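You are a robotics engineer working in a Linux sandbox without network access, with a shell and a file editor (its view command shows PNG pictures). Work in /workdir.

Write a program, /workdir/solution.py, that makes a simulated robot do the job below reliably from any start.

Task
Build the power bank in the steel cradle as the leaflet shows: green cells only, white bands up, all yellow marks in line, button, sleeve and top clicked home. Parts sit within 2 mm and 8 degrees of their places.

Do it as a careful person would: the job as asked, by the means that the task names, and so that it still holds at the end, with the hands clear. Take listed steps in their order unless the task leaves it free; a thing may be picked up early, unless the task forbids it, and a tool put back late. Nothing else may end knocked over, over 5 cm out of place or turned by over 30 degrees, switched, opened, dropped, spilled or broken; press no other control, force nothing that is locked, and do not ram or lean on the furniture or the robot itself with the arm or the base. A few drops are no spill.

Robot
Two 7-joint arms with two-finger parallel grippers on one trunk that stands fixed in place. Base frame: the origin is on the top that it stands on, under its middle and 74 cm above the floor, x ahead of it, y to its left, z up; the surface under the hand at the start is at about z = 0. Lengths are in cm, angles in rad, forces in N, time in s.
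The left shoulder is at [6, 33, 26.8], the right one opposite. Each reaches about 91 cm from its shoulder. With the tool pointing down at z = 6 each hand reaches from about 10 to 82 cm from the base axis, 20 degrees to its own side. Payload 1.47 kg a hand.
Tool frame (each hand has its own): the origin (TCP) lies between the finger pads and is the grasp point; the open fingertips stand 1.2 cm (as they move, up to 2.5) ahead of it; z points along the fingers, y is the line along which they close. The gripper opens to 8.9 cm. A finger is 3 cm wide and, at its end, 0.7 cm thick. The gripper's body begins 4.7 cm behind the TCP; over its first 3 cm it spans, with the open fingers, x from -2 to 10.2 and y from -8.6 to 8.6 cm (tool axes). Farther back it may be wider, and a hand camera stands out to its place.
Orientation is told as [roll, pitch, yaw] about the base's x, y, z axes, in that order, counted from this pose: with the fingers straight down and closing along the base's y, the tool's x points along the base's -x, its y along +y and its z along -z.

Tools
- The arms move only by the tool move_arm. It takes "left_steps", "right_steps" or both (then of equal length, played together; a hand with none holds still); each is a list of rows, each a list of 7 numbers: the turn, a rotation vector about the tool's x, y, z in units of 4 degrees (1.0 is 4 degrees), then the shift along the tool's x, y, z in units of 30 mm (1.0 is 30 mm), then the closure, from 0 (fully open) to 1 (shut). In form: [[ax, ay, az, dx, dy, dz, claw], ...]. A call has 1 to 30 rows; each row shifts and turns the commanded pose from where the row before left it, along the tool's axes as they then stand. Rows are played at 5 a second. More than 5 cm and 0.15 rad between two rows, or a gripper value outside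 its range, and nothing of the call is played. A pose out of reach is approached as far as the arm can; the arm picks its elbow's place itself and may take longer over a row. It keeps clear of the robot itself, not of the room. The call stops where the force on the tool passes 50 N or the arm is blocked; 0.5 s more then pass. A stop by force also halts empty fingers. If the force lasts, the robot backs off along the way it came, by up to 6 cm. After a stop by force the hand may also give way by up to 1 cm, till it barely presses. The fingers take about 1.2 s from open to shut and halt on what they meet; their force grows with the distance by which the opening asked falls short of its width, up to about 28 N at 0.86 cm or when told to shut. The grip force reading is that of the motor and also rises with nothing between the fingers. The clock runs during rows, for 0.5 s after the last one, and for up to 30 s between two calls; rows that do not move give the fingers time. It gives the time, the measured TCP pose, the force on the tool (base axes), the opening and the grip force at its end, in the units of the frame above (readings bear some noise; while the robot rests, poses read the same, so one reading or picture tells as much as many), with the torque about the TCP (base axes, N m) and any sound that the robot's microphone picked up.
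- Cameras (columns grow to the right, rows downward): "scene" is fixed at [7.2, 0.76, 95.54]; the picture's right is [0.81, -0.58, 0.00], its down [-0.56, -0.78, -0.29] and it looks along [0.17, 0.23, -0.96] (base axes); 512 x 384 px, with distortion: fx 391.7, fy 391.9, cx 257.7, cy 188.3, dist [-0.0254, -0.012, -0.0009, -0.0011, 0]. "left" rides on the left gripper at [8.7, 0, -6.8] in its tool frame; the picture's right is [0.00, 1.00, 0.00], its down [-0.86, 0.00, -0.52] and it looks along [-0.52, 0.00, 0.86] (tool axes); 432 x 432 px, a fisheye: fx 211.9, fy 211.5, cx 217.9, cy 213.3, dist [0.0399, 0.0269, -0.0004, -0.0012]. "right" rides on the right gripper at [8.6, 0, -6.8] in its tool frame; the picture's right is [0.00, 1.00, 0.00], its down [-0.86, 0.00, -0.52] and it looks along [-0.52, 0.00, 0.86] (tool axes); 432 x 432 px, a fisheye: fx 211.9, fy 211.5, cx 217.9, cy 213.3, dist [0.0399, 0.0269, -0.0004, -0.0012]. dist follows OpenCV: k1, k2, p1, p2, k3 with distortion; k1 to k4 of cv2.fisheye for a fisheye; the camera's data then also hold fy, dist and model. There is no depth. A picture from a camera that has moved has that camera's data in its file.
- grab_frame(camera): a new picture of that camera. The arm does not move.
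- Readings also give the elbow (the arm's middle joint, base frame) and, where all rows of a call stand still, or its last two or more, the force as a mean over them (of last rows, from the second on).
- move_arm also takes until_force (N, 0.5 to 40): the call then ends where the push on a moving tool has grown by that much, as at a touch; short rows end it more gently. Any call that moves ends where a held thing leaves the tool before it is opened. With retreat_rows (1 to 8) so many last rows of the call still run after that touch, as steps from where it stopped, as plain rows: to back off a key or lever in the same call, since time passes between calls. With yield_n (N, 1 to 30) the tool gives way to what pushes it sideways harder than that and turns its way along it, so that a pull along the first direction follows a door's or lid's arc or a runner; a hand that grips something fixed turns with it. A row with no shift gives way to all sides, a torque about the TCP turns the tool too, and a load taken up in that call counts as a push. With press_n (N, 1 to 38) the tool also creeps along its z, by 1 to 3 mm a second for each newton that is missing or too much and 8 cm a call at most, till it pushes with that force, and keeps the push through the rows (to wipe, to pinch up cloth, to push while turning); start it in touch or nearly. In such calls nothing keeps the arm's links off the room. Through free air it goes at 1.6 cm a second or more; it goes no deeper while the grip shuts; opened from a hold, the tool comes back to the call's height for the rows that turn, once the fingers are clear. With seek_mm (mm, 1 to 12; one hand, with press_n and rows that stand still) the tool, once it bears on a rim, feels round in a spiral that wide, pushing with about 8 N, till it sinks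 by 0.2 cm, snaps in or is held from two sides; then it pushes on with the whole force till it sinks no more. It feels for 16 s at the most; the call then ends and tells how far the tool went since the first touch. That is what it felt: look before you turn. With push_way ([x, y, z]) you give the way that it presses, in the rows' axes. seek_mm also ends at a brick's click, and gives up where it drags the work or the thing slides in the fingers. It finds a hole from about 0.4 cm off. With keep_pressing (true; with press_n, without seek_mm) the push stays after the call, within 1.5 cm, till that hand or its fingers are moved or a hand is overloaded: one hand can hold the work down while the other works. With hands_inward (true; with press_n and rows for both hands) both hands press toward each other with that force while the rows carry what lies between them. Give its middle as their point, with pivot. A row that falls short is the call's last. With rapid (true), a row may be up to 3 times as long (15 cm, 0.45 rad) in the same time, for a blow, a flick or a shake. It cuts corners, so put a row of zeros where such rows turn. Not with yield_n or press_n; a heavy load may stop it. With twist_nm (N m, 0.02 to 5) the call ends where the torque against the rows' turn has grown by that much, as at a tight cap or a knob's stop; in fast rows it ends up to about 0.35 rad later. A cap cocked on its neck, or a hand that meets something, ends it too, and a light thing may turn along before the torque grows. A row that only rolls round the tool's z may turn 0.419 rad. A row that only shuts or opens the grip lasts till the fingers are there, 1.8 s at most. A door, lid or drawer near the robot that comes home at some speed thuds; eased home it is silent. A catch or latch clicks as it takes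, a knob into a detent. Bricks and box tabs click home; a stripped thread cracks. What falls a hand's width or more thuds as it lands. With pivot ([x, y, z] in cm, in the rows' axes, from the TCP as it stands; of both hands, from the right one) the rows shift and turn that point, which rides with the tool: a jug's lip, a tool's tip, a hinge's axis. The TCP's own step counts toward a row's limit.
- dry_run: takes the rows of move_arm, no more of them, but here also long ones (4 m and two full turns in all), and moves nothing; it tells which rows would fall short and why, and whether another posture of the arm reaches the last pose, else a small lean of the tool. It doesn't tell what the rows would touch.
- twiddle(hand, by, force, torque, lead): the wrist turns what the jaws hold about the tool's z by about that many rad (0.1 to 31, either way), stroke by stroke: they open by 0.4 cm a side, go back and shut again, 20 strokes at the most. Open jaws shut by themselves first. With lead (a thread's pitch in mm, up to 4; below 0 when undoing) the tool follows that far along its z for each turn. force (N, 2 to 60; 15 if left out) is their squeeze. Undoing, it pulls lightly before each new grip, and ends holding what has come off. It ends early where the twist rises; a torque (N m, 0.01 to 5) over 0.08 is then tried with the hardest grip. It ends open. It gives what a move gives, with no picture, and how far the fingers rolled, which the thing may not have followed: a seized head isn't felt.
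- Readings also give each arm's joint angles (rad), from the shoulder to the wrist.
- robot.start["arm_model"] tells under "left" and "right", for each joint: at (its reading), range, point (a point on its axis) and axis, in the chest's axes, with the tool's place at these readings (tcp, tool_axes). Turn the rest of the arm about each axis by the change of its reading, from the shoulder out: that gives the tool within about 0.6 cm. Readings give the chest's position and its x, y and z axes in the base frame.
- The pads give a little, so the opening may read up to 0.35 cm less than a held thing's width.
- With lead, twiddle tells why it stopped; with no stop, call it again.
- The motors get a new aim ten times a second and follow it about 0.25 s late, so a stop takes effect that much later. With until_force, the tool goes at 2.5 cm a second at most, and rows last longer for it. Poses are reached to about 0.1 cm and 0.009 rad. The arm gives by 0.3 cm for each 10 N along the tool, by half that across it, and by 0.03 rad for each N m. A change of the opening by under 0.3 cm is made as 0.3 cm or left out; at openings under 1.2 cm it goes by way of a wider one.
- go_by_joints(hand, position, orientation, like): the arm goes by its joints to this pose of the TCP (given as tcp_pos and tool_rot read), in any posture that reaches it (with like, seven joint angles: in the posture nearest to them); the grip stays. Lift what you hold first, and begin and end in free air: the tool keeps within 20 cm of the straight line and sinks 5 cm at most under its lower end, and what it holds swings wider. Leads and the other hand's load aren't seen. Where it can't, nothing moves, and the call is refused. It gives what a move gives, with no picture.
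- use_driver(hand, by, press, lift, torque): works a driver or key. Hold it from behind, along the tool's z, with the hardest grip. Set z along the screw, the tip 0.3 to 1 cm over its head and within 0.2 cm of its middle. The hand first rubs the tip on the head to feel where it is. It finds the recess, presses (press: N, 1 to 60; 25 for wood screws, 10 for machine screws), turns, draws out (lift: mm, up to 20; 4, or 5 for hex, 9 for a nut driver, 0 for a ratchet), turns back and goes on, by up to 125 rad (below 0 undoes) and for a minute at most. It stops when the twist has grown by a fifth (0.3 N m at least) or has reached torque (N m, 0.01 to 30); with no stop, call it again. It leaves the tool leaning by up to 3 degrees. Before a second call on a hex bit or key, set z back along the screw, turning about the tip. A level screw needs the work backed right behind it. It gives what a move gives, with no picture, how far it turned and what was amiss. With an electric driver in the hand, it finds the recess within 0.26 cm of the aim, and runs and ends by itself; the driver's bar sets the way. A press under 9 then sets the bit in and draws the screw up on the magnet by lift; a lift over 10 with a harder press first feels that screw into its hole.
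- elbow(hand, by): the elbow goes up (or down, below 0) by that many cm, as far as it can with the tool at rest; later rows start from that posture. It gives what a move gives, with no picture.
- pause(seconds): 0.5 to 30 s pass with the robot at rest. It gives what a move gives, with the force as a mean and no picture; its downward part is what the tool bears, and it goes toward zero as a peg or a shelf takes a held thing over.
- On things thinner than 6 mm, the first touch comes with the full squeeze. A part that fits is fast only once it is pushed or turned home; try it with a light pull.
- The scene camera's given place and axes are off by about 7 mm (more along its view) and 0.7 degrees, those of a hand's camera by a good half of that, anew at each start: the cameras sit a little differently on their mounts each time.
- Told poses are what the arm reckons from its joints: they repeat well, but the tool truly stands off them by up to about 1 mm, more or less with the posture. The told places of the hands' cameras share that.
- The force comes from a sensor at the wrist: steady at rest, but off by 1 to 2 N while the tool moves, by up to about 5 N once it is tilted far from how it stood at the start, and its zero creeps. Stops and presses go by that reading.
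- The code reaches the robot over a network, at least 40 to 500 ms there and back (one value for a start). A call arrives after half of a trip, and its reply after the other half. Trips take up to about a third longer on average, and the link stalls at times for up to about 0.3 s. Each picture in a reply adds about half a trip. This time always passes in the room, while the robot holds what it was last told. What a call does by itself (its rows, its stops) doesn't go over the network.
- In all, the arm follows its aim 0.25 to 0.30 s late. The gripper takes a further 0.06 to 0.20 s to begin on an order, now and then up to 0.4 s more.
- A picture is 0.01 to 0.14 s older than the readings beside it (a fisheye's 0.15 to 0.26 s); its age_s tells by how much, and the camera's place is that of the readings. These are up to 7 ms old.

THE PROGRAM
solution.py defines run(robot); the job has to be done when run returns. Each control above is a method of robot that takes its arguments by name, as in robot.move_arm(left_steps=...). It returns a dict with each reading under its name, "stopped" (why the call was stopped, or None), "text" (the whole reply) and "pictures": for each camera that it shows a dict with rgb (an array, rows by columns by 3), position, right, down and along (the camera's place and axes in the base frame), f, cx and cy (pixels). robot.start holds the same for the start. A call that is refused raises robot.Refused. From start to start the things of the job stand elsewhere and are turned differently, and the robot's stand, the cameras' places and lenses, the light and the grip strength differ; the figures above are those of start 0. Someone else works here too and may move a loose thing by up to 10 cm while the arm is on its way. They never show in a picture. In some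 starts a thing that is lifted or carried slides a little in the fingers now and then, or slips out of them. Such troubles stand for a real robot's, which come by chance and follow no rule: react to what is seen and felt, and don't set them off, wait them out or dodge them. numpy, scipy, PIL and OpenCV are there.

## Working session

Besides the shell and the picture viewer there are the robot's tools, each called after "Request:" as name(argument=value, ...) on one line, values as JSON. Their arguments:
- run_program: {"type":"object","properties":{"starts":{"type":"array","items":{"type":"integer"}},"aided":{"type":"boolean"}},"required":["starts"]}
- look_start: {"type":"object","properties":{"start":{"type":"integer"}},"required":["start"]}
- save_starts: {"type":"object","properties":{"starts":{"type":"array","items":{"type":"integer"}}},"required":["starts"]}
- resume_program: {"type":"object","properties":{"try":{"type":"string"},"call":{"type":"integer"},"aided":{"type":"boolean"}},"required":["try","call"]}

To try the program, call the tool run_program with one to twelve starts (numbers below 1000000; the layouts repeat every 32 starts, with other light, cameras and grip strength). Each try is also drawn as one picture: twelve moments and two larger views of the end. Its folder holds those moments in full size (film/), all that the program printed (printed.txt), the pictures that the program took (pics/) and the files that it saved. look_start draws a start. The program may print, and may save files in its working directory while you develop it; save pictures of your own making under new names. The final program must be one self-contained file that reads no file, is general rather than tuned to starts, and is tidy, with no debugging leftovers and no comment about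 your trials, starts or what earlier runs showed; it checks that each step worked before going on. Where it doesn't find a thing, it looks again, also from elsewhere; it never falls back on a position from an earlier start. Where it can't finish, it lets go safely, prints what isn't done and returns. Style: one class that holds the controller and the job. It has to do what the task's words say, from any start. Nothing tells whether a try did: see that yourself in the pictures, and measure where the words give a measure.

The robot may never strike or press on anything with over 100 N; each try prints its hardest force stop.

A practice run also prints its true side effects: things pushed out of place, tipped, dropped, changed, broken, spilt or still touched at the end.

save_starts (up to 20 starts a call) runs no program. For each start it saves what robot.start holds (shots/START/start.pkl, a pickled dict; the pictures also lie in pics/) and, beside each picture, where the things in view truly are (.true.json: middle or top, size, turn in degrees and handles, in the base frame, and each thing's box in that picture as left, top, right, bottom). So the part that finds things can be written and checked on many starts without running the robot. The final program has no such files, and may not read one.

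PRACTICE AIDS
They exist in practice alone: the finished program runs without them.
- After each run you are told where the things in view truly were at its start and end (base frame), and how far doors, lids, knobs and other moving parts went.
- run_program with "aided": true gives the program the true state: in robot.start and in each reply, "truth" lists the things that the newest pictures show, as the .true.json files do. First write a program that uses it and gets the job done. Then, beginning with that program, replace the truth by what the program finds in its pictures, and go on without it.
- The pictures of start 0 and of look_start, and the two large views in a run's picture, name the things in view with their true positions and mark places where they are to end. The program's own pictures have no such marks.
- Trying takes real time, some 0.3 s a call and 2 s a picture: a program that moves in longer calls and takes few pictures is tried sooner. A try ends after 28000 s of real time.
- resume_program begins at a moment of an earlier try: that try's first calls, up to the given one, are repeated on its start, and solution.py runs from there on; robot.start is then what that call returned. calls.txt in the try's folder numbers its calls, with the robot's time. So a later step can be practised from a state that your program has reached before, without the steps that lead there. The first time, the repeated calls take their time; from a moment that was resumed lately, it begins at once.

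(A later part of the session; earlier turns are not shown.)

```bash
cd /workdir; ls; wc -l src/*.py dev.py; cat mk.py dg.py ed.py
```

```text
G.pkl
all
body.py
cam.py
dev.py
dg.py
ed.py
ev.py
geo.py
kin.py
lay.py
lib.py
mk.py
mk_test.py
mont.py
ov.py
pics
rp.py
runs
shots
solution.py
src
start0
t_reach.py
t_self.py
tcol.py
td.py
td2.py
tgeo.py
tmp_a.py
tv.py
v
x1.py
x2.py
x3.py
x4.py
x5.py
   24 src/init.py
   79 src/m0.py
   28 src/m0b.py
  111 src/m0c.py
  326 src/m1.py
  174 src/m2.py
  272 src/m3.py
  408 src/m4.py
  116 src/m5.py
   67 dev.py
 1605 total
import sys
s=''.join(open(f'src/{n}.py').read() for n in ('m0','m0b','m0c','init','m1','m2','m3','m4','m5'))
open('solution.py','w').write(s+open(sys.argv[1] if len(sys.argv)>1 else 'dev.py').read())
import sys,glob,re
for d in sorted(sum((glob.glob(f'runs/{a}*') for a in sys.argv[1:]),[])):
    try: L=open(d+'/dev.txt').read().split('\n')
    except OSError: print(d,'no log'); continue
    print('###',d[5:]); last=None; n=0
    for l in L:
        keep=any(k in l for k in ('Setback','LOSE','turning','put down','END','Error','not seen','proud','seek','File "')) or ('stopped' in l and 'touch' not in l and 'left the tool' not in l)
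        m=re.search(r'(held|stack|DONE|take).* err \[([^\]]*)\] (\S+) tilt (\d+)/(\d+)',l)
        if m:
            e=[abs(float(x)) for x in m[2].split()]; keep|=max(e)>0.22 or abs(float(m[3]))>3 or abs(int(m[4])-int(m[5]))>3
        m=re.search(r'held s(\S+) \[([^\]]*)\]',l)
        if m: keep|=max(abs(float(x)) for x in m[2].split())>0.25
        if keep:
            if l==last: n+=1; continue
            if n: print('   x',n); n=0
            print(l[:175]); last=l
def sub(f,*pairs):
    f='/workdir/'+(f if '.' in f else f'src/{f}.py'); s=open(f).read()
    for a,b in zip(pairs[::2],pairs[1::2]):
        assert s.count(a)==1,(f,s.count(a),a)
        s=s.replace(a,b)
    open(f,'w').write(s)
def between(f,a,b,new):
    f='/workdir/'+(f if '.' in f else f'src/{f}.py'); s=open(f).read(); i=s.index(a); k=s.index(b,i+1) if b else len(s)
    open(f,'w').write(s[:i]+new+s[k:])
```

```bash
cd /workdir; cat src/m0.py src/m0b.py src/m0c.py src/init.py
```

```text
import itertools
from types import SimpleNamespace as Record

import cv2
import numpy as np
from scipy.spatial.transform import Rotation

UP = np.array([0.0, 0.0, 1.0])
TOOL_DOWN = np.diag([-1.0, 1.0, -1.0])
FULL_OPENING = 8.88

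# Capsules of the left arm standing upright (link, from, to, radius); the right arm mirrors it.
ARM_CAPSULES = [
    (0, (0, 0, 3), (0, 0, 26.8), 5.0), (1, (0, 0, 26.8), (0, -6, 26.8), 4.8),
    (2, (0, -8, 26.8), (0, -8, 36.5), 4.7), (2, (0, -8, 36.5), (0, 0, 36.5), 4.7),
    (2, (0, 0, 36.5), (0, 0, 44), 4.7), (3, (0, 0, 45), (5.25, -3, 56.1), 4.5),
    (3, (5.25, -3, 56.1), (5.25, 5, 56.1), 4.4), (4, (5.25, 7.5, 56.1), (-2.5, 7.5, 64), 4.3),
    (4, (-2.5, 7.5, 64), (-2.5, 0, 64), 4.3), (4, (-2.5, 0, 64), (-2.5, 0, 71), 4.2),
    (5, (-2.5, 0, 72), (-2.5, 0, 76), 4.0), (5, (-2.5, 0, 76), (-2.5, 6, 85), 3.2),
    (5, (-2.5, 6, 85), (-2.5, 6, 90.4), 3.6), (6, (-2.5, 4.5, 90.4), (-2.5, -2, 90.4), 4.2),
    (6, (-2.5, -2, 90.4), (-10.1, 0, 88.5), 4.2), (6, (-10.1, 0, 88.5), (-10.1, 0, 101), 4.0)]
MAST_CAPSULES = [((0, 0, 2), (0, 0, 8), 7.5), ((1, 0, 8), (1, 0, 95), 4.0)]


def pose(position=(0, 0, 0), turn=(0, 0, 0)):
    """4 x 4 transform from a position and a rotation vector or matrix."""
    T = np.eye(4)
    T[:3, :3] = turn if np.ndim(turn) == 2 else Rotation.from_rotvec(turn).as_matrix()
    T[:3, 3] = position
    return T


def flat_pose(x, y, yaw=0.0, z=0.0):
    return pose((x, y, z), (0, 0, yaw))


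def inverse(T):
    return pose(-T[:3, :3].T @ T[:3, 3], T[:3, :3].T)


def apply(T, points):
    return np.asarray(points, float) @ T[:3, :3].T + T[:3, 3]


def turn_between(A, B):
    """Rotation vector that takes pose A's axes to B's, in A's axes."""
    return Rotation.from_matrix(A[:3, :3].T @ B[:3, :3]).as_rotvec()


def yaw_of(T):
    return np.arctan2(T[1, 0], T[0, 0])


def wrap(angle):
    return (angle + np.pi) % (2 * np.pi) - np.pi


def spin(axis, angles):
    """Rotation matrices about one axis for an array of angles."""
    K = np.cross(np.eye(3), axis)
    a = np.asarray(angles)[..., None, None]
    return np.eye(3) + np.sin(a) * K + (1 - np.cos(a)) * (K @ K)


def beads(start, end, radius):
    """A capsule as a row of spheres [x, y, z, radius]."""
    count = int(np.linalg.norm(np.subtract(end, start)) / (0.8 * radius)) + 2
    return np.column_stack([np.linspace(start, end, count), np.full(count, radius)])


def tip_ahead(opening):
    """How far the fingertips stand ahead of the TCP; the fingers swing on 5.5 cm links."""
    return np.sqrt(5.5 ** 2 - (opening / 2 - 0.9) ** 2) - 2.94


class Setback(Exception):
    """A step did not work out; the message says what was seen or felt."""




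def prism(x, y, low, high, half_x, half_y=None, corner=0.0):
    """An upright solid whose outline is a rounded rectangle, with points along that outline."""
    half = np.array([half_x, half_y or half_x])
    angles = np.concatenate([np.linspace(0, np.pi / 2, 10) + k * np.pi / 2 for k in range(4)])
    quarter = np.repeat([(1, 1), (-1, 1), (-1, -1), (1, -1)], 10, axis=0)
    ring = (x, y) + quarter * (half - corner) + corner * np.c_[np.cos(angles), np.sin(angles)]
    closed = np.vstack([ring, ring[:1]])
    run = np.r_[0, np.cumsum(np.linalg.norm(np.diff(closed, axis=0), axis=1))]
    count = int(np.clip(run[-1] / 0.25, 12, 90))
    spots = (np.arange(count) + 0.5) * run[-1] / count
    outline, ahead = (np.column_stack([np.interp(s, run, axis) for axis in closed.T])
                      for s in (spots, spots + 0.01))
    sides = np.c_[np.cos(np.arange(16) * np.pi / 8), np.sin(np.arange(16) * np.pi / 8)]
    return Record(middle=np.array([x, y, (low + high) / 2]), half=np.r_[half, (high - low) / 2],
                  low=low, high=high, ring=ring, outline=outline, along=(ahead - outline) / 0.01,
                  normals=np.vstack([np.c_[sides, np.zeros(16)], UP, -UP]),
                  limits=np.r_[(sides @ ring.T).max(1), high, -low])


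def disc(x, y, low, high, radius):
    return prism(x, y, low, high, radius, corner=radius)


def flat(x, y, z, half_x, half_y=None, corner=0.0):
    """An outline drawn on a level face."""
    return prism(x, y, z, z, half_x, half_y, corner)


def block(x, y, low, high, half_x, half_y):
    return prism(x, y, low, high, half_x, half_y)


def sign(spots, beside, normals, size, colour, contrast):
    """Patches that stand out from what lies beside them and so tell which way round a thing is."""
    return Record(spots=np.array(spots, float), beside=np.array(beside, float), size=size,
                  normals=np.array(normals, float), mix=np.array(colour) / contrast)


def yellow_mark(y, z, size, contrast, normal=UP):
    return sign([(-0.2, y, z), (0.2, y, z)], [(-1.2, y, z), (1.2, y, z)], [normal] * 2, size,
                (0, 1, -1), contrast)


def white_band(radius, z, plain_z):
    ring = Rotation.from_rotvec(np.outer(np.arange(12) * np.pi / 6, UP)).apply((1, 0, 0))
    return sign(radius * ring + z * UP, radius * ring + plain_z * UP, ring, 0.45, (0, 1, 1), 0.2)


def hollows(spots, beside, normal, size):
    return sign(spots, beside, [normal] * len(spots), size, (-1, 0, 0), 0.25)


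def kind(name, solids, lines=(), marks=(), signs=(), colour=None, fill=0.9, height=None,
         sides=1, same_sides=False, lies_down=False, count=1, clear=0.8, tube=False, cover=(), **handling):
    """What a thing looks like. sides: how often its outline repeats in a full turn (0: round)."""
    body = solids[0]
    height = height or max(solid.high for solid in solids)
    middle = pose((0, 0, height / 2))
    quarters = [flat_pose(0, 0, k * np.pi / 2) for k in range(1 if same_sides else 4)]
    over = middle @ pose(turn=(np.pi, 0, 0)) @ inverse(middle)
    rests = [(np.eye(4), 2 * np.pi / sides if sides else 0)]
    if lies_down:
        rests.append((pose(turn=(np.pi / 2, 0, 0)), np.pi))
    inner = body.middle + body.half * list(itertools.product((-0.6, -0.2, 0.2, 0.6), repeat=3))
    if tube:
        inner[:, :2] *= 0.93 * body.half[0] / np.abs(inner[:, :2]).max(1, keepdims=True)
    return Record(
        cover=Record(solids=cover), clear=clear, inner=inner, name=name, solids=list(solids), lines=list(lines), marks=list(marks), signs=signs,
        colour=np.array(colour or [(0, 0)] * 3), fill=fill, height=height, round=not sides,
        count=count, rests=rests, middle=middle[:3, 3], quarters=quarters,
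        twins=quarters + [over @ quarter for quarter in quarters] * bool(signs and handling),
        hull=np.vstack([np.insert(s.ring, 2, z, axis=1) for s in solids for z in (s.low, s.high)]),
        **handling)


# Colours are ranges of brightness, redness and blueness, as logarithms relative to the table.
ANY, GREY_RED, GREY_BLUE = (-9, 9), (-0.16, 0.08), (0.06, 0.45)
CRADLE = kind("cradle", [prism(0, 0, 0, 1.6, 4.76, corner=0.75), prism(0, 0, 1.6, 2.45, 3.16)],
              [flat(0, 0, 2.45, 2.7)], [flat(0, -4, 1.6, 0.7, 0.3)], [yellow_mark(-4, 1.6, 0.6, 0.25)],
              colour=[(-1.3, 0.5), GREY_RED, GREY_BLUE], sides=4, clear=0.65)
SHELL = kind("shell", [prism(0, 0, 0, 2.55, 2.47, corner=0.38), prism(0, 0, 2.55, 3.55, 2.27)],
             lines=[flat(0, 0, 3.55, 2.08)], marks=[prism(0, -2.5, 1.1, 2.35, 0.5, 0.02)],
             signs=[yellow_mark(-2.5, 1.6, 1.0, 0.2, (0, -1, 0))],
             colour=[(-9, -1.2), (-0.27, 9), (-0.05, 9)], clear=0.62, height=3.6, sides=4, lies_down=True,
             width=5.0, hold=(0, 0, 1.6))
CELL = kind("cell", [disc(0, 0, 0, 6.4, 0.88)], [flat(0, 0, 6.4, 0.52, corner=0.52)],
            [disc(0, 0, 5.43, 5.89, 0.89)], [white_band(0.89, 5.66, 4.6)],
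            colour=[ANY, (-9, -0.2), (-9, -0.1)], height=6.5, sides=0, same_sides=True,
            lies_down=True, count=4, width=1.8, hold=(0, 0, 5.2))
CAP = kind("cap", [prism(0, 0, 0, 0.9, 2.23, corner=0.2)],
           [flat(0.7, 0, 0.9, 0.3, 1.3), flat(-0.7, 0, 0.9, 0.3, 1.3)], [flat(0, -2.08, 0.9, 0.5, 0.15)],
           [yellow_mark(-2.05, 0.9, 0.35, 0.08)], colour=[(-0.45, 9), GREY_RED, (0.05, 0.45)],
           fill=0.8, sides=2, width=4.45, hold=(0, 0, 0.15))
SOCKETS = prism(-0.4, 0.85, 0.2, 1.5, 1.28, 0.76, 0.2)
BOARD = kind("board", [prism(0, 0, 0, 0.14, 1.9, corner=0.3), SOCKETS],
             [flat(1.4, 1.4, 0.14, 0.2, corner=0.2), flat(-1.4, -1.4, 0.14, 0.2, corner=0.2)],
             [flat(0, -1.74, 0.14, 0.5, 0.18)], [yellow_mark(-1.72, 0.14, 0.36, 0.2)],
             colour=[ANY, (-9, -0.09), (0.27, 9)], fill=0.55, cover=[SOCKETS], width=2.6, hold=(-0.4, 0.85, 0.6))
BUTTON = kind("button", [disc(0, 0, 0, 1.02, 0.59)],
              signs=[hollows([(0, 0, 0)] * 2, [(0.44, 0, 0), (0, 0.44, 0)], -UP, 0.5)],
              colour=[ANY, (0.25, 9), (-9, -0.1)], height=1.1, sides=0, same_sides=True,
              lies_down=True, width=1.2, hold=(0, 0, 0.2))
SLEEVE = kind("sleeve", [prism(0, 0, 0, 5.32, 2.5, corner=0.44)], [flat(0, 0, 5.32, 2.33, corner=0.28)],
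              colour=[ANY, (-9, -0.35), (-0.1, 0.35)], fill=0.7, tube=True, clear=0.75, height=5.4, sides=4, same_sides=True,
              lies_down=True, width=5.0, hold=(0, 0, 3.4))
TOP = kind("top", [prism(0, 0, 0.45, 1.08, 2.5, corner=0.44), prism(0, 0, 0, 0.45, 2.29, corner=0.2)],
           [flat(-0.4, 0.86, 1.08, 1.45, 0.89), flat(0, -0.78, 1.08, 0.75, corner=0.75)],
           [flat(0, -2.1, 1.08, 0.62, 0.2)], [yellow_mark(-2.1, 1.08, 0.4, 0.2)],
           colour=[(-1.7, -0.4), GREY_RED, GREY_BLUE], fill=0.5, height=1.1,
           width=5.0, hold=(0, 0, 0.3))
PARTS = [SHELL, CELL, CAP, BOARD, BUTTON, SLEEVE, TOP]

# The fixed bench, in the cradle's frame: two walls, the cell stand with its rusty cell, instruments.
BENCH = kind("bench", [block(-33.3, 0, 0, 150, 5, 150), block(0, 42, 0, 150, 150, 5),
                       block(18, -3.5, 0, 2.2, 2, 10.8), block(18, 0.8, 0, 7.1, 0.9, 0.9),
                       block(54, 13.5, 0, 9.4, 19.5, 5.5), block(54, 29.4, 0, 28, 21, 7.8)])
LEAFLET = kind("leaflet", [block(0, 0.15, 0, 29.5, 21, 0.15), block(0, 0, 9, 30, 21, 1.2)])
LEAFLET_LEAN = 0.44


def step(part, on, seat, rim, let_go=None, turns=(0,), click=False, fingertips=None):
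    """A step of the leaflet. Heights are those of the part's foot: where it would meet a rim and
    where it is let go. fingertips: their opening, if the part is pushed home after letting go."""
    return Record(kind=part, on=on, seat=pose(seat), rim=rim, let_go=let_go or seat[2],
                  turns=np.radians(turns), click=click, fingertips=fingertips)


STEPS = [
    step(SHELL, CRADLE, (0, 0, 1.6), 2.45),
    *(step(CELL, SHELL, (x, y, 1.9), 5.2, 3.6, range(0, 360, 45))
      for x, y in itertools.product((1.05, -1.05), repeat=2)),
    step(CAP, SHELL, (0, 0, 7.7), 8.4),
    step(BOARD, CAP, (0, 0, 8.65), 9.3),
    step(BUTTON, BOARD, (0, -0.78, 9.2), 9.7, 9.35, (90,), click=True),
    step(SLEEVE, CAP, (0, 0, 4.2), 8.7, 4.35, (0, 90, 180, 270), click=True, fingertips=4.2),
    step(TOP, SLEEVE, (0, 0, 9.1), 9.9, 9.55, click=True, fingertips=3.7)]
CLEAR_HEIGHT = 8.5

SELF_GAP = 3.3
MOUNT_SPREAD = np.array([0.3, 0.3, 0.4, 0.006, 0.006, 0.006])
JOINT_WEIGHTS = np.array([1, 1, 1, 1, 0.7, 0.7, 0.35])


class PowerBankBuilder:
    """Drives the arms, keeps a model of the bench from the hand cameras and builds the power bank."""

    def __init__(self, robot):
        self.robot, self.state = robot, dict(robot.start)
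        self.random = np.random.default_rng(0)
        self.hand, self.claw = "left", {"left": 0.0, "right": 0.0}
        self.arms = {hand: self.read_arm(hand) for hand in self.claw}
        self.mounts = {hand: np.eye(4) for hand in self.claw}
        self.views_taken, self.table_colour = {hand: 0 for hand in self.claw}, {}
        self.fixtures, self.stack, self.loose, self.landmarks, self.held = [], [], [], [], None
        self.tumbled, self.clicks = set(), 0
        self.last_view, self.lens, self.viewpoints = {}, {}, []
        self.patches, self.unseen = np.zeros((0, 3)), np.zeros(0)
        self.leaflet_lines = np.array(list(itertools.product(np.arange(13, 18.1, 0.25), np.radians(np.arange(-4, 5)))))
        self.leaflet_shifts = np.arange(-7, 7.1, 0.5)
        self.leaflet_scores = np.zeros((len(self.leaflet_lines), len(self.leaflet_shifts)))
```

```bash
cd /workdir; cat src/m1.py src/m2.py
```

```text
    # ------------------------------------------------------------------ the link to the robot

    def call(self, control, **arguments):
        reply = getattr(self.robot, control)(**arguments)
        self.state.update(reply)
        self.clicks += "snap" in reply["text"]
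        return reply

    def reading(self, name, hand=None):
        return np.array(self.state[f"{hand or self.hand}_{name}"], float)

    def joints(self, hand=None):
        return self.reading("joint angles", hand)

    def tool(self, hand=None):
        turn = Rotation.from_euler("xyz", self.reading("tool_rot", hand)).as_matrix()
        return pose(self.reading("tcp_pos", hand), turn @ TOOL_DOWN)

    def opening(self, hand=None):
        return float(np.clip(self.reading("opening", hand), 0, FULL_OPENING))

    def rows(self, goal, step=2.0):
        """Rows of move_arm for the straight line from the tool's pose to the goal."""
        here = self.tool()
        turn, shift = turn_between(here, goal), goal[:3, 3] - here[:3, 3]
        count = int(min(29, max(np.linalg.norm(shift) / step, np.linalg.norm(turn) / 0.1))) + 1
        rows = []
        for i in range(count):
            axes = here[:3, :3] @ Rotation.from_rotvec(turn * i / count).as_matrix()
            row = [*np.degrees(turn / count) / 4, *axes.T @ shift / count / 3, self.claw[self.hand]]
            rows.append([float(value) for value in row])
        return rows

    def play(self, rows, **options):
        return self.call("move_arm", **{f"{self.hand}_steps": rows}, **options)

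    def still(self, count):
        return [[0.0] * 6 + [self.claw[self.hand]] for _ in range(count)]

    def line(self, goal, step=2.0, **options):
        return self.play(self.rows(goal, step), **options)

    def set_fingers(self, opening):
        self.claw[self.hand] = float(np.clip(1 - opening / FULL_OPENING, 0, 1))
        return self.play(self.still(2))

    # ------------------------------------------------------------------ kinematics

    def read_arm(self, hand):
        """The arm's joint axes, tool pose and body with all joints at zero."""
        model = self.robot.start["arm_model"][hand]
        chest = pose(self.state["chest position"], np.transpose(self.state["chest axes"]))
        arm = Record(limits=np.array(model["range"]), points=apply(chest, model["point"]),
                     axes=np.array(model["axis"]) @ chest[:3, :3].T,
                     tool=chest @ pose(model["tcp"], np.transpose(model["tool_axes"])))
        arm.usual = np.array(model["at"])
        arm.axes /= np.linalg.norm(arm.axes, axis=1)[:, None]
        links = self.links(arm, -np.array([model["at"]]))[0]
        arm.points = np.array([apply(T, p) for T, p in zip(links[1:], arm.points)])
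        arm.axes = np.round([T[:3, :3] @ a for T, a in zip(links[1:], arm.axes)])
        arm.tool = links[7] @ arm.tool
        arm.tool[:3, :3] = np.round(arm.tool[:3, :3])
        arm.foot = arm.points[0] * [1, 1, 0]
        mirror = [1, np.sign(arm.foot[1]), 1]
        parts = [beads(arm.foot + np.multiply(a, mirror), arm.foot + np.multiply(b, mirror), r)
                 for _, a, b, r in ARM_CAPSULES]
        arm.spheres = np.vstack(parts)
        arm.link = np.repeat([capsule[0] for capsule in ARM_CAPSULES], [len(p) for p in parts])
        return arm

    @staticmethod
    def links(arm, postures):
        """For each posture, the displacement of the foot and of each of the seven links."""
        moves = np.tile(np.eye(4), (len(postures), 8, 1, 1))
        for i, (axis, point) in enumerate(zip(arm.axes, arm.points)):
            joint = moves[:, i + 1].copy()
            joint[:, :3, :3] = spin(axis, postures[:, i])
            joint[:, :3, 3] = point - joint[:, :3, :3] @ point
            moves[:, i + 1] = moves[:, i] @ joint
        return moves

    def tools_at(self, postures, hand=None):
        arm = self.arms[hand or self.hand]
        return self.links(arm, np.atleast_2d(postures))[:, 7] @ arm.tool

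    def postures_for(self, goal, last_joint=None):
        """Postures that put the tool at the goal, in closed form for many last joint angles."""
        arm = self.arms[self.hand]
        shoulder, elbow, wrist = arm.points[[0, 3, 5]]
        way = arm.axes[0, 2]
        q7 = np.linspace(*arm.limits[6], 240) if last_joint is None else last_joint
        move = goal @ inverse(arm.tool)
        back = spin(arm.axes[6], -q7)
        R6 = move[:3, :3] @ back
        reach = shoulder - apply(move, back @ (wrist - arm.points[6]) + arm.points[6])
        fore, upper = wrist - elbow, shoulder - elbow
        with np.errstate(invalid="ignore"):
            bend = (fore @ fore + upper @ upper - (reach ** 2).sum(1)) / 2
            bend = np.arccos(bend / np.linalg.norm(fore) / np.linalg.norm(upper))
            q4 = (np.arctan2(*upper[::2]) - np.arctan2(*fore[::2])) % (2 * np.pi) - bend
            u = np.einsum("nji,nj->ni", R6, reach)
            v = spin(arm.axes[3], -q4) @ upper - fore
            spread = np.arccos(v[:, 2] / np.hypot(u[:, 0], u[:, 2]))
        found = []
        for wrist_side, shoulder_side in itertools.product((1, -1), repeat=2):
            q6 = np.arctan2(-u[:, 0], u[:, 2]) + wrist_side * spread
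            w = np.einsum("nij,nj->ni", spin(arm.axes[5], q6), u)
            q5 = way * (np.arctan2(v[:, 1], v[:, 0]) - np.arctan2(w[:, 1], w[:, 0]))
            R3 = R6 @ spin(arm.axes[5], -q6) @ spin(arm.axes[4], -q5) @ spin(arm.axes[3], -q4)
            q2 = shoulder_side * np.arccos(np.clip(R3[:, 2, 2], -1, 1))
            q1 = way * np.arctan2(shoulder_side * R3[:, 1, 2], shoulder_side * R3[:, 0, 2])
            q3 = way * np.arctan2(shoulder_side * R3[:, 2, 1], -shoulder_side * R3[:, 2, 0])
            found.append(np.column_stack([wrap(q1), q2, wrap(q3), q4, wrap(q5), wrap(q6), q7]))
        found = np.vstack(found)
        return found[self.within_limits(found)]

    def within_limits(self, postures):
        low, high = self.arms[self.hand].limits.T
        return ((postures > low + 0.05) & (postures < high - 0.05)).all(1)

    def follow(self, postures, goal):
        """The postures after the least joint motion to a nearby goal, and which got there."""
        arm = self.arms[self.hand]
        postures = postures.copy()
        for _ in range(4):
            links = self.links(arm, postures)
            tools = links[:, 7] @ arm.tool
            turn = Rotation.from_matrix(goal[:3, :3] @ tools[:, :3, :3].transpose(0, 2, 1))
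            error = np.hstack([(goal[:3, 3] - tools[:, :3, 3]) / 20, turn.as_rotvec()])
            axes = np.einsum("nijk,ik->nij", links[:, 1:, :3, :3], arm.axes)
            points = np.einsum("nijk,ik->nij", links[:, 1:, :3, :3], arm.points)
            lever = tools[:, None, :3, 3] - points - links[:, 1:, :3, 3]
            J = np.concatenate([np.cross(axes, lever) / 20, axes], 2)
            normal = J.transpose(0, 2, 1) @ J + 1e-3 * np.eye(6)
            postures += (J @ np.linalg.solve(normal, error[..., None]))[..., 0]
        return postures, (np.abs(error).max(1) < 3e-3) & self.within_limits(postures)

    # ------------------------------------------------------------------ keeping clear

    @staticmethod
    def hand_spheres(opening):
        """The gripper and its camera as spheres in the tool frame, the finger pads last."""
        tip, pad = tip_ahead(opening), opening / 2
        body = [beads((0, -3, -6.9), (0, 3, -6.9), 2.3), beads((0, -2.5, -10), (0, 2.5, -10), 3.2),
                beads((2, 0, -12.5), (8, 0, -8.5), 1.5), [[9.4, 0, -8.0, 2.6]]]
        pads = []
        for side in (1, -1):
            knuckle = (0, side * (pad + 2.6), tip - 6.1)
            body.append(beads((0, side * 3.5, -9.1), knuckle, 1.6))
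            body.append(beads(knuckle, (0, side * (pad + 1.1), tip - 4.4), 1.4))
            for back, r in ((0.3, 0.38), (0.9, 0.4), (1.6, 0.45), (2.4, 0.5), (3.2, 0.6)):
                pads.append(np.linspace((r - 1.55, side * (pad + r), tip - back, r),
                                        (1.55 - r, side * (pad + r), tip - back, r), 4))
        return np.vstack(body), np.vstack(pads)

    def body_spheres(self, hand):
        """Where an arm and its gripper now are, as spheres in the base frame."""
        arm = self.arms[hand]
        links = self.links(arm, self.joints(hand)[None])[0]
        own = [[*apply(links[i], s[:3]), s[3]] for i, s in zip(arm.link, arm.spheres)]
        gripper = np.vstack(self.hand_spheres(self.opening(hand)))
        gripper[:, :3] = apply(self.tool(hand), gripper[:, :3])
        return np.vstack([own, gripper])

    def surroundings(self, opening, ignore=(), load=None):
        """All that a clearance test needs: the moving spheres and the things in their way."""
        body, pads = self.hand_spheres(opening)
        fine = pads if load is None else np.vstack([pads, load])
        boxes = [(thing.pose @ pose(solid.middle), solid.half)
                 for thing in self.others(self.held, *ignore) for solid in thing.kind.solids]
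        other = "right" if self.hand == "left" else "left"
        fixed = np.vstack([self.body_spheres(other), *(beads(*c) for c in MAST_CAPSULES)])
        moving = np.vstack([body, fine])
        return Record(spheres=moving, fine=np.arange(len(moving)) >= len(body), fixed=fixed,
                      into=np.reshape([inverse(T) for T, _ in boxes], (-1, 4, 4)),
                      half=np.reshape([half for _, half in boxes], (-1, 3)))

    @staticmethod
    def box_gaps(centres, world):
        """Distance from each point to the nearest box."""
        into = world.into[:, :3].astype(np.float32)
        local = centres.reshape(-1, 3).astype(np.float32) @ into[:, :, :3].reshape(-1, 3).T
        beyond = np.abs(local.reshape(len(local), len(into), 3) + into[:, :, 3]) - world.half.astype("f")
        np.maximum(beyond, 0, out=beyond)
        squares = np.einsum("nbk,nbk->nb", beyond, beyond).min(1, initial=1e4)
        return np.sqrt(squares).reshape(centres.shape[:-1])

    @staticmethod
    def sphere_gaps(a, a_radii, b, b_radii):
        """Least gap between two sets of spheres, for each posture."""
        square = ((a * a).sum(-1)[..., None] + (b * b).sum(-1)[..., None, :]
                  - 2 * a @ np.swapaxes(b, -1, -2))
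        return (np.sqrt(np.maximum(square, 0)) - a_radii[:, None] - b_radii).min((-1, -2))

    def hand_room(self, tools, world):
        """Spare room (cm) round the gripper and its load; below zero it is too close."""
        centres = world.spheres[:, :3] @ tools[:, :3, :3].transpose(0, 2, 1) + tools[:, None, :3, 3]
        gaps = self.box_gaps(centres, world)
        gaps = np.where(world.fine, gaps, np.minimum(gaps, centres[..., 2]))
        return (gaps - world.spheres[:, 3] - np.where(world.fine, 0.15, 0.5)).min(1)

    def arm_room(self, postures, world):
        """Spare room (cm) between the arm and the room, the other arm and itself."""
        arm = self.arms[self.hand]
        links = self.links(arm, postures)
        tools = links[:, 7] @ arm.tool
        gripper = world.spheres[~world.fine | (np.arange(len(world.fine)) % 4 == 0)]
        own = links[:, arm.link]
        centres = np.concatenate([
            (own[..., :3, :3] @ arm.spheres[:, :3, None])[..., 0] + own[..., :3, 3],
            gripper[:, :3] @ tools[:, :3, :3].transpose(0, 2, 1) + tools[:, None, :3, 3]], 1)
        radii = np.concatenate([arm.spheres[:, 3], gripper[:, 3]])
        link = np.concatenate([arm.link, np.full(len(gripper), 7)])
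        swing = (link > 1) & (link < 7)
        gaps = np.minimum(self.box_gaps(centres[:, swing], world), centres[:, swing, 2] - 1.5)
        room = (gaps - radii[swing]).min(1) - 2.0
        near = world.fixed[np.linalg.norm(world.fixed[:, :2] - arm.foot[:2], axis=1) < 85]
        out = link > 1
        room = np.minimum(room, self.sphere_gaps(centres[:, out], radii[out],
                                                 near[:, :3], near[:, 3]) - 2.5)
        for outer, inner in ((link >= 6, link <= 3), (link == 5, link <= 2), (link == 7, link == 4),
                             (link == 7, (link == 5) & (radii > 3.9)), (link == 3, link == 0)):
            room = np.minimum(room, self.sphere_gaps(centres[:, outer], radii[outer],
                                                     centres[:, inner], radii[inner]) - SELF_GAP)
        return room

    def posture_along(self, way, world, near):
        """A posture at way[0] from which the tool can go along the way, or None."""
        if self.hand_room(np.array(way), world).min() < 0:
            return None
        starts = self.postures_for(way[0])
        effort = np.linalg.norm((starts - near) * JOINT_WEIGHTS, axis=1)
        starts, effort = (values[np.argsort(effort)][:400:2] for values in (starts, effort))
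        postures, room = starts, np.full(len(starts), 4.0)
        low, high = self.arms[self.hand].limits.T
        for goal in way:
            if len(starts):
                before = postures
                postures, good = self.follow(before, goal)
                slack = 15 * np.minimum(postures - low, high - postures).min(1)
                room = np.minimum(np.minimum(room, slack), self.arm_room(postures, world))
                good &= (room > 0) & (np.abs(postures - before).max(1) < 0.4)
                starts, postures, room, effort = (x[good] for x in (starts, postures, room, effort))
        if not len(starts):
            return None
        cost = effort + 2.0 * (1 - room / 4) ** 2
        return Record(posture=starts[cost.argmin()], cost=cost.min(), room=room[cost.argmin()])

    def route(self, start, goal, world):
        """Postures to pass through, by two trees grown toward each other; None if there is none."""
        def spare(postures):
            tools = self.tools_at(postures)
            lowest = (tools[:, 2, :3] @ world.spheres[:, :3].T + tools[:, 2, 3:] - world.spheres[:, 3]).min(1)
            lean = np.arccos(np.clip(-tools[:, 2, 2], -1, 1))
            return np.min([self.arm_room(postures, world), self.hand_room(tools, world) - 1.0,
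                           lowest - CLEAR_HEIGHT + 1.0, 20 * (most_lean + 0.7 * freedom - lean),
                           highest + 25 * freedom - tools[:, 2, 3]], axis=0)

        ends, freedom = np.array([start, goal]), 0.0
        most_lean = np.arccos(np.clip(-self.tools_at(ends)[:, 2, 2], -1, 1)).max() + 0.35
        highest = self.tools_at(ends)[:, 2, 3].max() + 8
        allowed = np.minimum(spare(ends), 0) - 0.05

        def free_share(a, b):
            count = int(np.abs((b - a) * JOINT_WEIGHTS).max() / 0.03) + 2
            postures = np.linspace(a, b, count)
            away = np.abs((postures[:, None] - ends) * JOINT_WEIGHTS).max(2)
            needed = (allowed * np.clip(1.5 - away / 0.3, 0, 1)).min(1)
            blocked = np.flatnonzero(spare(postures) < needed)
            return 1.0 if not len(blocked) else max(blocked[0] - 2, 0) / (count - 1)

        def grow(tree, target):
            branch = min(tree, key=lambda b: np.linalg.norm((b[-1] - target) * JOINT_WEIGHTS))
            share = free_share(branch[-1], target)
            if share > 0:
                branch = branch + [branch[-1] + share * (target - branch[-1])]
                tree.append(branch)
            return branch, share == 1

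        low, high = self.arms[self.hand].limits.T
        trees, path = ([[start]], [[goal]]), [start, goal]
        if free_share(start, goal) == 1:
            return path
        for attempt in range(400):
            freedom = attempt / 400
            target = start + self.random.uniform(-0.1, 1.1) * (goal - start)
            target = target + self.random.normal(0, min(0.08 + attempt / 100, 0.5 + freedom), 7)
            near, _ = grow(trees[attempt % 2], np.clip(target, low + 0.06, high - 0.06))
            far, met = grow(trees[1 - attempt % 2], near[-1])
            if met:
                path = (near + far[-2::-1])[::-1 if attempt % 2 else 1]
                break
        else:
            return None
        short = [path.pop(0)]
        while path:
            last = next((i for i in range(len(path) - 1, 0, -1)
                         if free_share(short[-1], path[i]) == 1), 0)
            short.append(path[last])
            path = path[last + 1:]
        return short

    def travel(self, goal, world):
        """Takes the arm to a posture by a free route, in short legs that keep to that route."""
        path = self.route(self.joints(), goal, world)
        if path is None:
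            raise Setback("there is no free route for the arm")
        for a, b in zip(path, path[1:]):
            legs = int(np.abs((b - a) * JOINT_WEIGHTS).max() / 0.6) + 1
            for posture in np.linspace(a, b, legs + 1)[1:]:
                T = self.tools_at(posture)[0]
                angles = Rotation.from_matrix(T[:3, :3] @ TOOL_DOWN).as_euler("xyz")
                try:
                    reply = self.call("go_by_joints", hand=self.hand, position=T[:3, 3].tolist(),
                                      orientation=angles.tolist(), like=posture.tolist())
                except self.robot.Refused as refusal:
                    raise Setback(f"the robot refused a move ({refusal})") from None
                self.check_hold()
                if reply["stopped"]:
                    raise Setback(f"a move was stopped ({reply['stopped']})")
                off = self.joints() - posture
                if abs(posture[1]) < 0.15:  # upper arm upright: joints 1 and 3 share one axis
                    off[[0, 2]] = off[0] + off[2]
                if np.abs(off).max() > 0.3:
                    raise Setback("the arm took another posture than the one asked for")


    # ------------------------------------------------------------------ pictures

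    def view_of(self, picture, hand):
        """A hand camera's picture, with what the fits need to know of it."""
        axes = np.transpose([picture["right"], picture["down"], picture["along"]])
        rgb = cv2.GaussianBlur(picture["rgb"].astype(np.float32), (0, 0), 0.7)
        robot = np.vstack([self.body_spheres("left"), self.body_spheres("right"),
                           *(beads(*capsule) for capsule in MAST_CAPSULES)])
        robot = robot[np.linalg.norm(robot[:, :3] - picture["position"], axis=1) > robot[:, 3] + 2]
        view = Record(hand=hand, rgb=rgb, robot=robot, lens=picture["dist"],
                      told=pose(picture["position"], Rotation.from_matrix(axes).as_matrix()),
                      focal=np.array([picture["f"], picture["fy"]]),
                      middle=np.array([picture["cx"], picture["cy"]]))
        gx, gy = cv2.Sobel(rgb, -1, 1, 0) / 8, cv2.Sobel(rgb, -1, 0, 1) / 8
        slopes = np.array([np.linalg.norm(gx * np.cos(a) + gy * np.sin(a), axis=2)
                           for a in np.arange(8, dtype=np.float32) * np.float32(np.pi / 8)])
        usual = cv2.GaussianBlur(slopes.max(0), (0, 0), 2.5) + 2 * np.median(slopes.max(0))
        view.edges = np.clip((slopes - np.roll(slopes, 4, 0)) / usual, 0, 1).astype(np.float16)
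        return view

    def camera(self, view):
        return view.told @ self.mounts[view.hand]

    def project(self, view, points):
        """Pixels of points given in the base frame."""
        local = apply(inverse(self.camera(view)), points)
        radius = np.linalg.norm(local[..., :2], axis=-1) + 1e-9
        angle = np.arctan2(radius, local[..., 2])
        bent = angle * np.polyval([*view.lens[::-1], 1], angle ** 2)
        return view.middle + view.focal * local[..., :2] * (bent / radius)[..., None]

    def rays(self, view, pixels):
        """Directions, in the base frame, in which pixels look."""
        plane = (pixels - view.middle) / view.focal
        angle = bent = np.linalg.norm(plane, axis=-1, keepdims=True) + 1e-9
        for _ in range(6):
            angle = bent / np.polyval([*view.lens[::-1], 1], angle ** 2)
        local = np.concatenate([plane / bent * np.sin(angle), np.cos(angle)], -1)
        return local @ self.camera(view)[:3, :3].T

    @staticmethod
    def sample(image, pixels):
        """An image's values between its pixels."""
        pixels = np.clip(pixels, 0, np.array(image.shape[1::-1]) - 1.001)
        x, y = np.moveaxis(pixels.astype(int), -1, 0)
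        u, v = np.moveaxis(pixels % 1, -1, 0).reshape(2, *x.shape, *[1] * (image.ndim - 2))
        return ((1 - v) * ((1 - u) * image[y, x] + u * image[y, x + 1])
                + v * ((1 - u) * image[y + 1, x] + u * image[y + 1, x + 1]))

    def in_sight(self, view, points, things, margin=-0.04):
        """Which points lie in the picture, hidden neither by the robot nor by those things."""
        eye, pixels = self.camera(view)[:3, 3], self.project(view, points)
        size = np.array(view.rgb.shape[1::-1])
        seen = ((pixels > 4) & (pixels < size - 5)).all(1)
        angles = (pixels - view.middle) / view.focal
        seen &= (np.linalg.norm(angles, axis=1) < 1.12) & (angles[:, 1] < 0.62)  # lens rim, palm
        ways, centres = points[seen] - eye, view.robot[:, :3] - eye
        dots, squares = ways @ centres.T, (ways ** 2).sum(1, keepdims=True)
        share = np.clip(dots / squares, 0, 1)
        gaps = (centres ** 2).sum(1) - 2 * share * dots + share ** 2 * squares
        clear = (gaps > (1.12 * view.robot[:, 3] + 0.06) ** 2).all(1)
        for thing in things:
            into = inverse(thing.pose)
            for solid in thing.kind.solids:
                outside = solid.normals @ apply(into, eye) - solid.limits - margin
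                rates = ways @ (solid.normals @ into[:3, :3]).T + 1e-12
                enter = np.where(rates < 0, -outside / rates, 0).max(1)
                clear &= enter > np.where(rates > 0, -outside / rates, 1).min(1)
        seen[seen] = clear
        return seen

    def edges_of(self, view, thing):
        """Points on a thing's edges as this view has them, and the way each edge runs."""
        eye, kind = apply(inverse(thing.pose), self.camera(view)[:3, 3]), thing.kind
        points, ways = [], []
        for shape in kind.solids + kind.lines + kind.marks:
            for z in {shape.high, shape.low if shape.half[2] > 0.1 else shape.high}:
                points.append(np.insert(shape.outline, 2, z, axis=1))
                ways.append(np.insert(shape.along, 2, 0, axis=1))
            heights = np.arange(shape.low + 0.15, shape.high - 0.1, 0.25)
            bearing = np.angle((shape.ring - eye[:2]) @ [1, 1j] / ((shape.middle - eye) @ [1, 1j, 0]))
            if np.ptp(bearing) < 2.5:
                for side in shape.ring[[bearing.argmin(), bearing.argmax()]]:
                    points.append(np.c_[np.tile(side, (len(heights), 1)), heights])
                    ways.append(np.tile(UP, (len(heights), 1)))
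        return apply(thing.pose, np.vstack(points)), np.vstack(ways) @ thing.pose[:3, :3].T

    def shown_edges(self, view, things, others):
        """The visible edge points of things, and the direction across each edge in the picture."""
        points, ways = (np.vstack(x) for x in zip(*(self.edges_of(view, t) for t in things)))
        seen = self.in_sight(view, points, [*things, *others])
        points, ways = points[seen], ways[seen]
        across = (self.project(view, points + 0.01 * ways) - self.project(view, points))[:, ::-1]
        return points, across * [1, -1] / (np.linalg.norm(across, axis=1, keepdims=True) + 1e-12)

    def pixel_rates(self, view, points, frame):
        """How the pixels of points change as the points shift along and turn about a frame."""
        pixels, axes = self.project(view, points), frame[:3, :3].T
        moves = [*axes, *(np.cross(axis, points - frame[:3, 3]) for axis in axes)]
        return np.stack([self.project(view, points + 1e-4 * m) - pixels for m in moves], -1) / 1e-4

    def find_edges(self, view, pixels, across, reach):
        """How far across from each pixel the picture has an edge, and how clear that is (0..1)."""
        steps = np.arange(-4, 4.1, 0.5)
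        spots = pixels[:, None] + steps[:, None] * across[:, None]
        along = across[:, None, ::-1] * [1, -1]
        profile = sum(self.sample(view.rgb, spots + k * along) for k in (-1.2, 0, 1.2)) / 3
        slope = np.linalg.norm(profile[:, 2:] - profile[:, :-2], axis=2)
        before, at, after = slope[:, :-2], slope[:, 1:-1], slope[:, 2:]
        peaks = (at > before) & (at >= after) & (at > 0.3 * slope.max(1, keepdims=True))
        offsets = steps[2:-2] + 0.25 * (after - before) / np.maximum(2 * at - before - after, 1e-6)
        best = (peaks * at * np.exp(-0.5 * (offsets / reach) ** 2)).argmax(1)
        chosen = np.arange(len(pixels)), best
        found = peaks[chosen]
        return np.where(found, offsets[chosen], 0), found * np.clip(at[chosen] / 8 - 0.4, 0, 1)

    def fit(self, view, things, frame, spread, others=()):
        """Moves things as one, about a frame and within a spread, till their edges fit the view.

        Returns the move, the share of edge points that the picture bears out, and those points.
        """
        total, prior = np.zeros(6), np.diag(1 / np.square(spread))
        for reach in (2.0, 1.5, 1.0, 1.0, 0.8):
            move = frame @ pose(total[:3], total[3:]) @ inverse(frame)
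            moved = [Record(kind=t.kind, pose=move @ t.pose) for t in things]
            points, across = self.shown_edges(view, moved, others)
            if len(points) < 10:
                return None
            pixels = self.project(view, points)
            offsets, clear = self.find_edges(view, pixels, across, reach)
            rates = np.einsum("ni,nij->nj", across, self.pixel_rates(view, points, move @ frame))
            step, left = np.zeros(6), offsets
            for _ in range(3):
                weights = clear / (1 + (1.5 * left / reach) ** 2) ** 2
                normal = rates.T * weights @ rates
                step = np.linalg.solve(normal + prior, rates.T * weights @ offsets - prior @ total)
                left = offsets - rates @ step
            total += step
        move = frame @ pose(total[:3], total[3:]) @ inverse(frame)
        return Record(view=view, move=move, change=total, across=across, weights=weights,
                      pixels=pixels + offsets[:, None] * across, count=len(points),
                      points=apply(inverse(moved[0].pose), points),
                      support=np.mean(np.minimum(2 * clear, 1) * (np.abs(left) < 0.8)))

    def adjust(self, things):
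        """Corrects the cameras' mounts and the things' places so that all sightings agree."""
        hands = list(self.mounts)
        size = 6 * len(hands) + 3 * len(things)
        for scale in (3.0, 1.5, 0.8, 0.6):
            normal, pull = 1e-3 * np.eye(size), np.zeros(size)
            for i, mount in enumerate(self.mounts.values()):
                own = np.arange(6 * i, 6 * i + 6)
                normal[own, own] = 1 / MOUNT_SPREAD ** 2
                pull[own] = -np.r_[mount[:3, 3], turn_between(np.eye(4), mount)] / MOUNT_SPREAD ** 2
            for i, thing in enumerate(things):
                for seen in thing.sightings:
                    view, points = seen.view, apply(thing.pose, seen.points)
                    offsets = ((seen.pixels - self.project(view, points)) * seen.across).sum(1)
                    rates = np.concatenate([
                        -self.pixel_rates(view, points, self.camera(view)),
                        self.pixel_rates(view, points, pose(thing.pose[:3, 3]))[..., [0, 1, 5]]], 2)
                    rates = np.einsum("ni,nij->nj", seen.across, rates)
                    weights = seen.weights / (1 + (offsets / scale) ** 2) * min(1, 60 / seen.count)
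                    own = np.r_[6 * hands.index(view.hand) + np.arange(6),
                                6 * len(hands) + 3 * i + np.arange(3)]
                    normal[np.ix_(own, own)] += rates.T * weights @ rates
                    pull[own] += rates.T * weights @ offsets
            step = np.linalg.solve(normal, pull)
            for hand, change in zip(hands, step[:6 * len(hands)].reshape(-1, 6)):
                self.mounts[hand] = self.mounts[hand] @ pose(change[:3], change[3:])
            for thing, (x, y, yaw) in zip(things, step[6 * len(hands):].reshape(-1, 3)):
                turned = flat_pose(0, 0, yaw * (not thing.kind.round or thing.pose[2, 2] ** 2 < 0.5))
                thing.pose = pose(thing.pose[:3, 3] + (x, y, 0), (turned @ thing.pose)[:3, :3])
```

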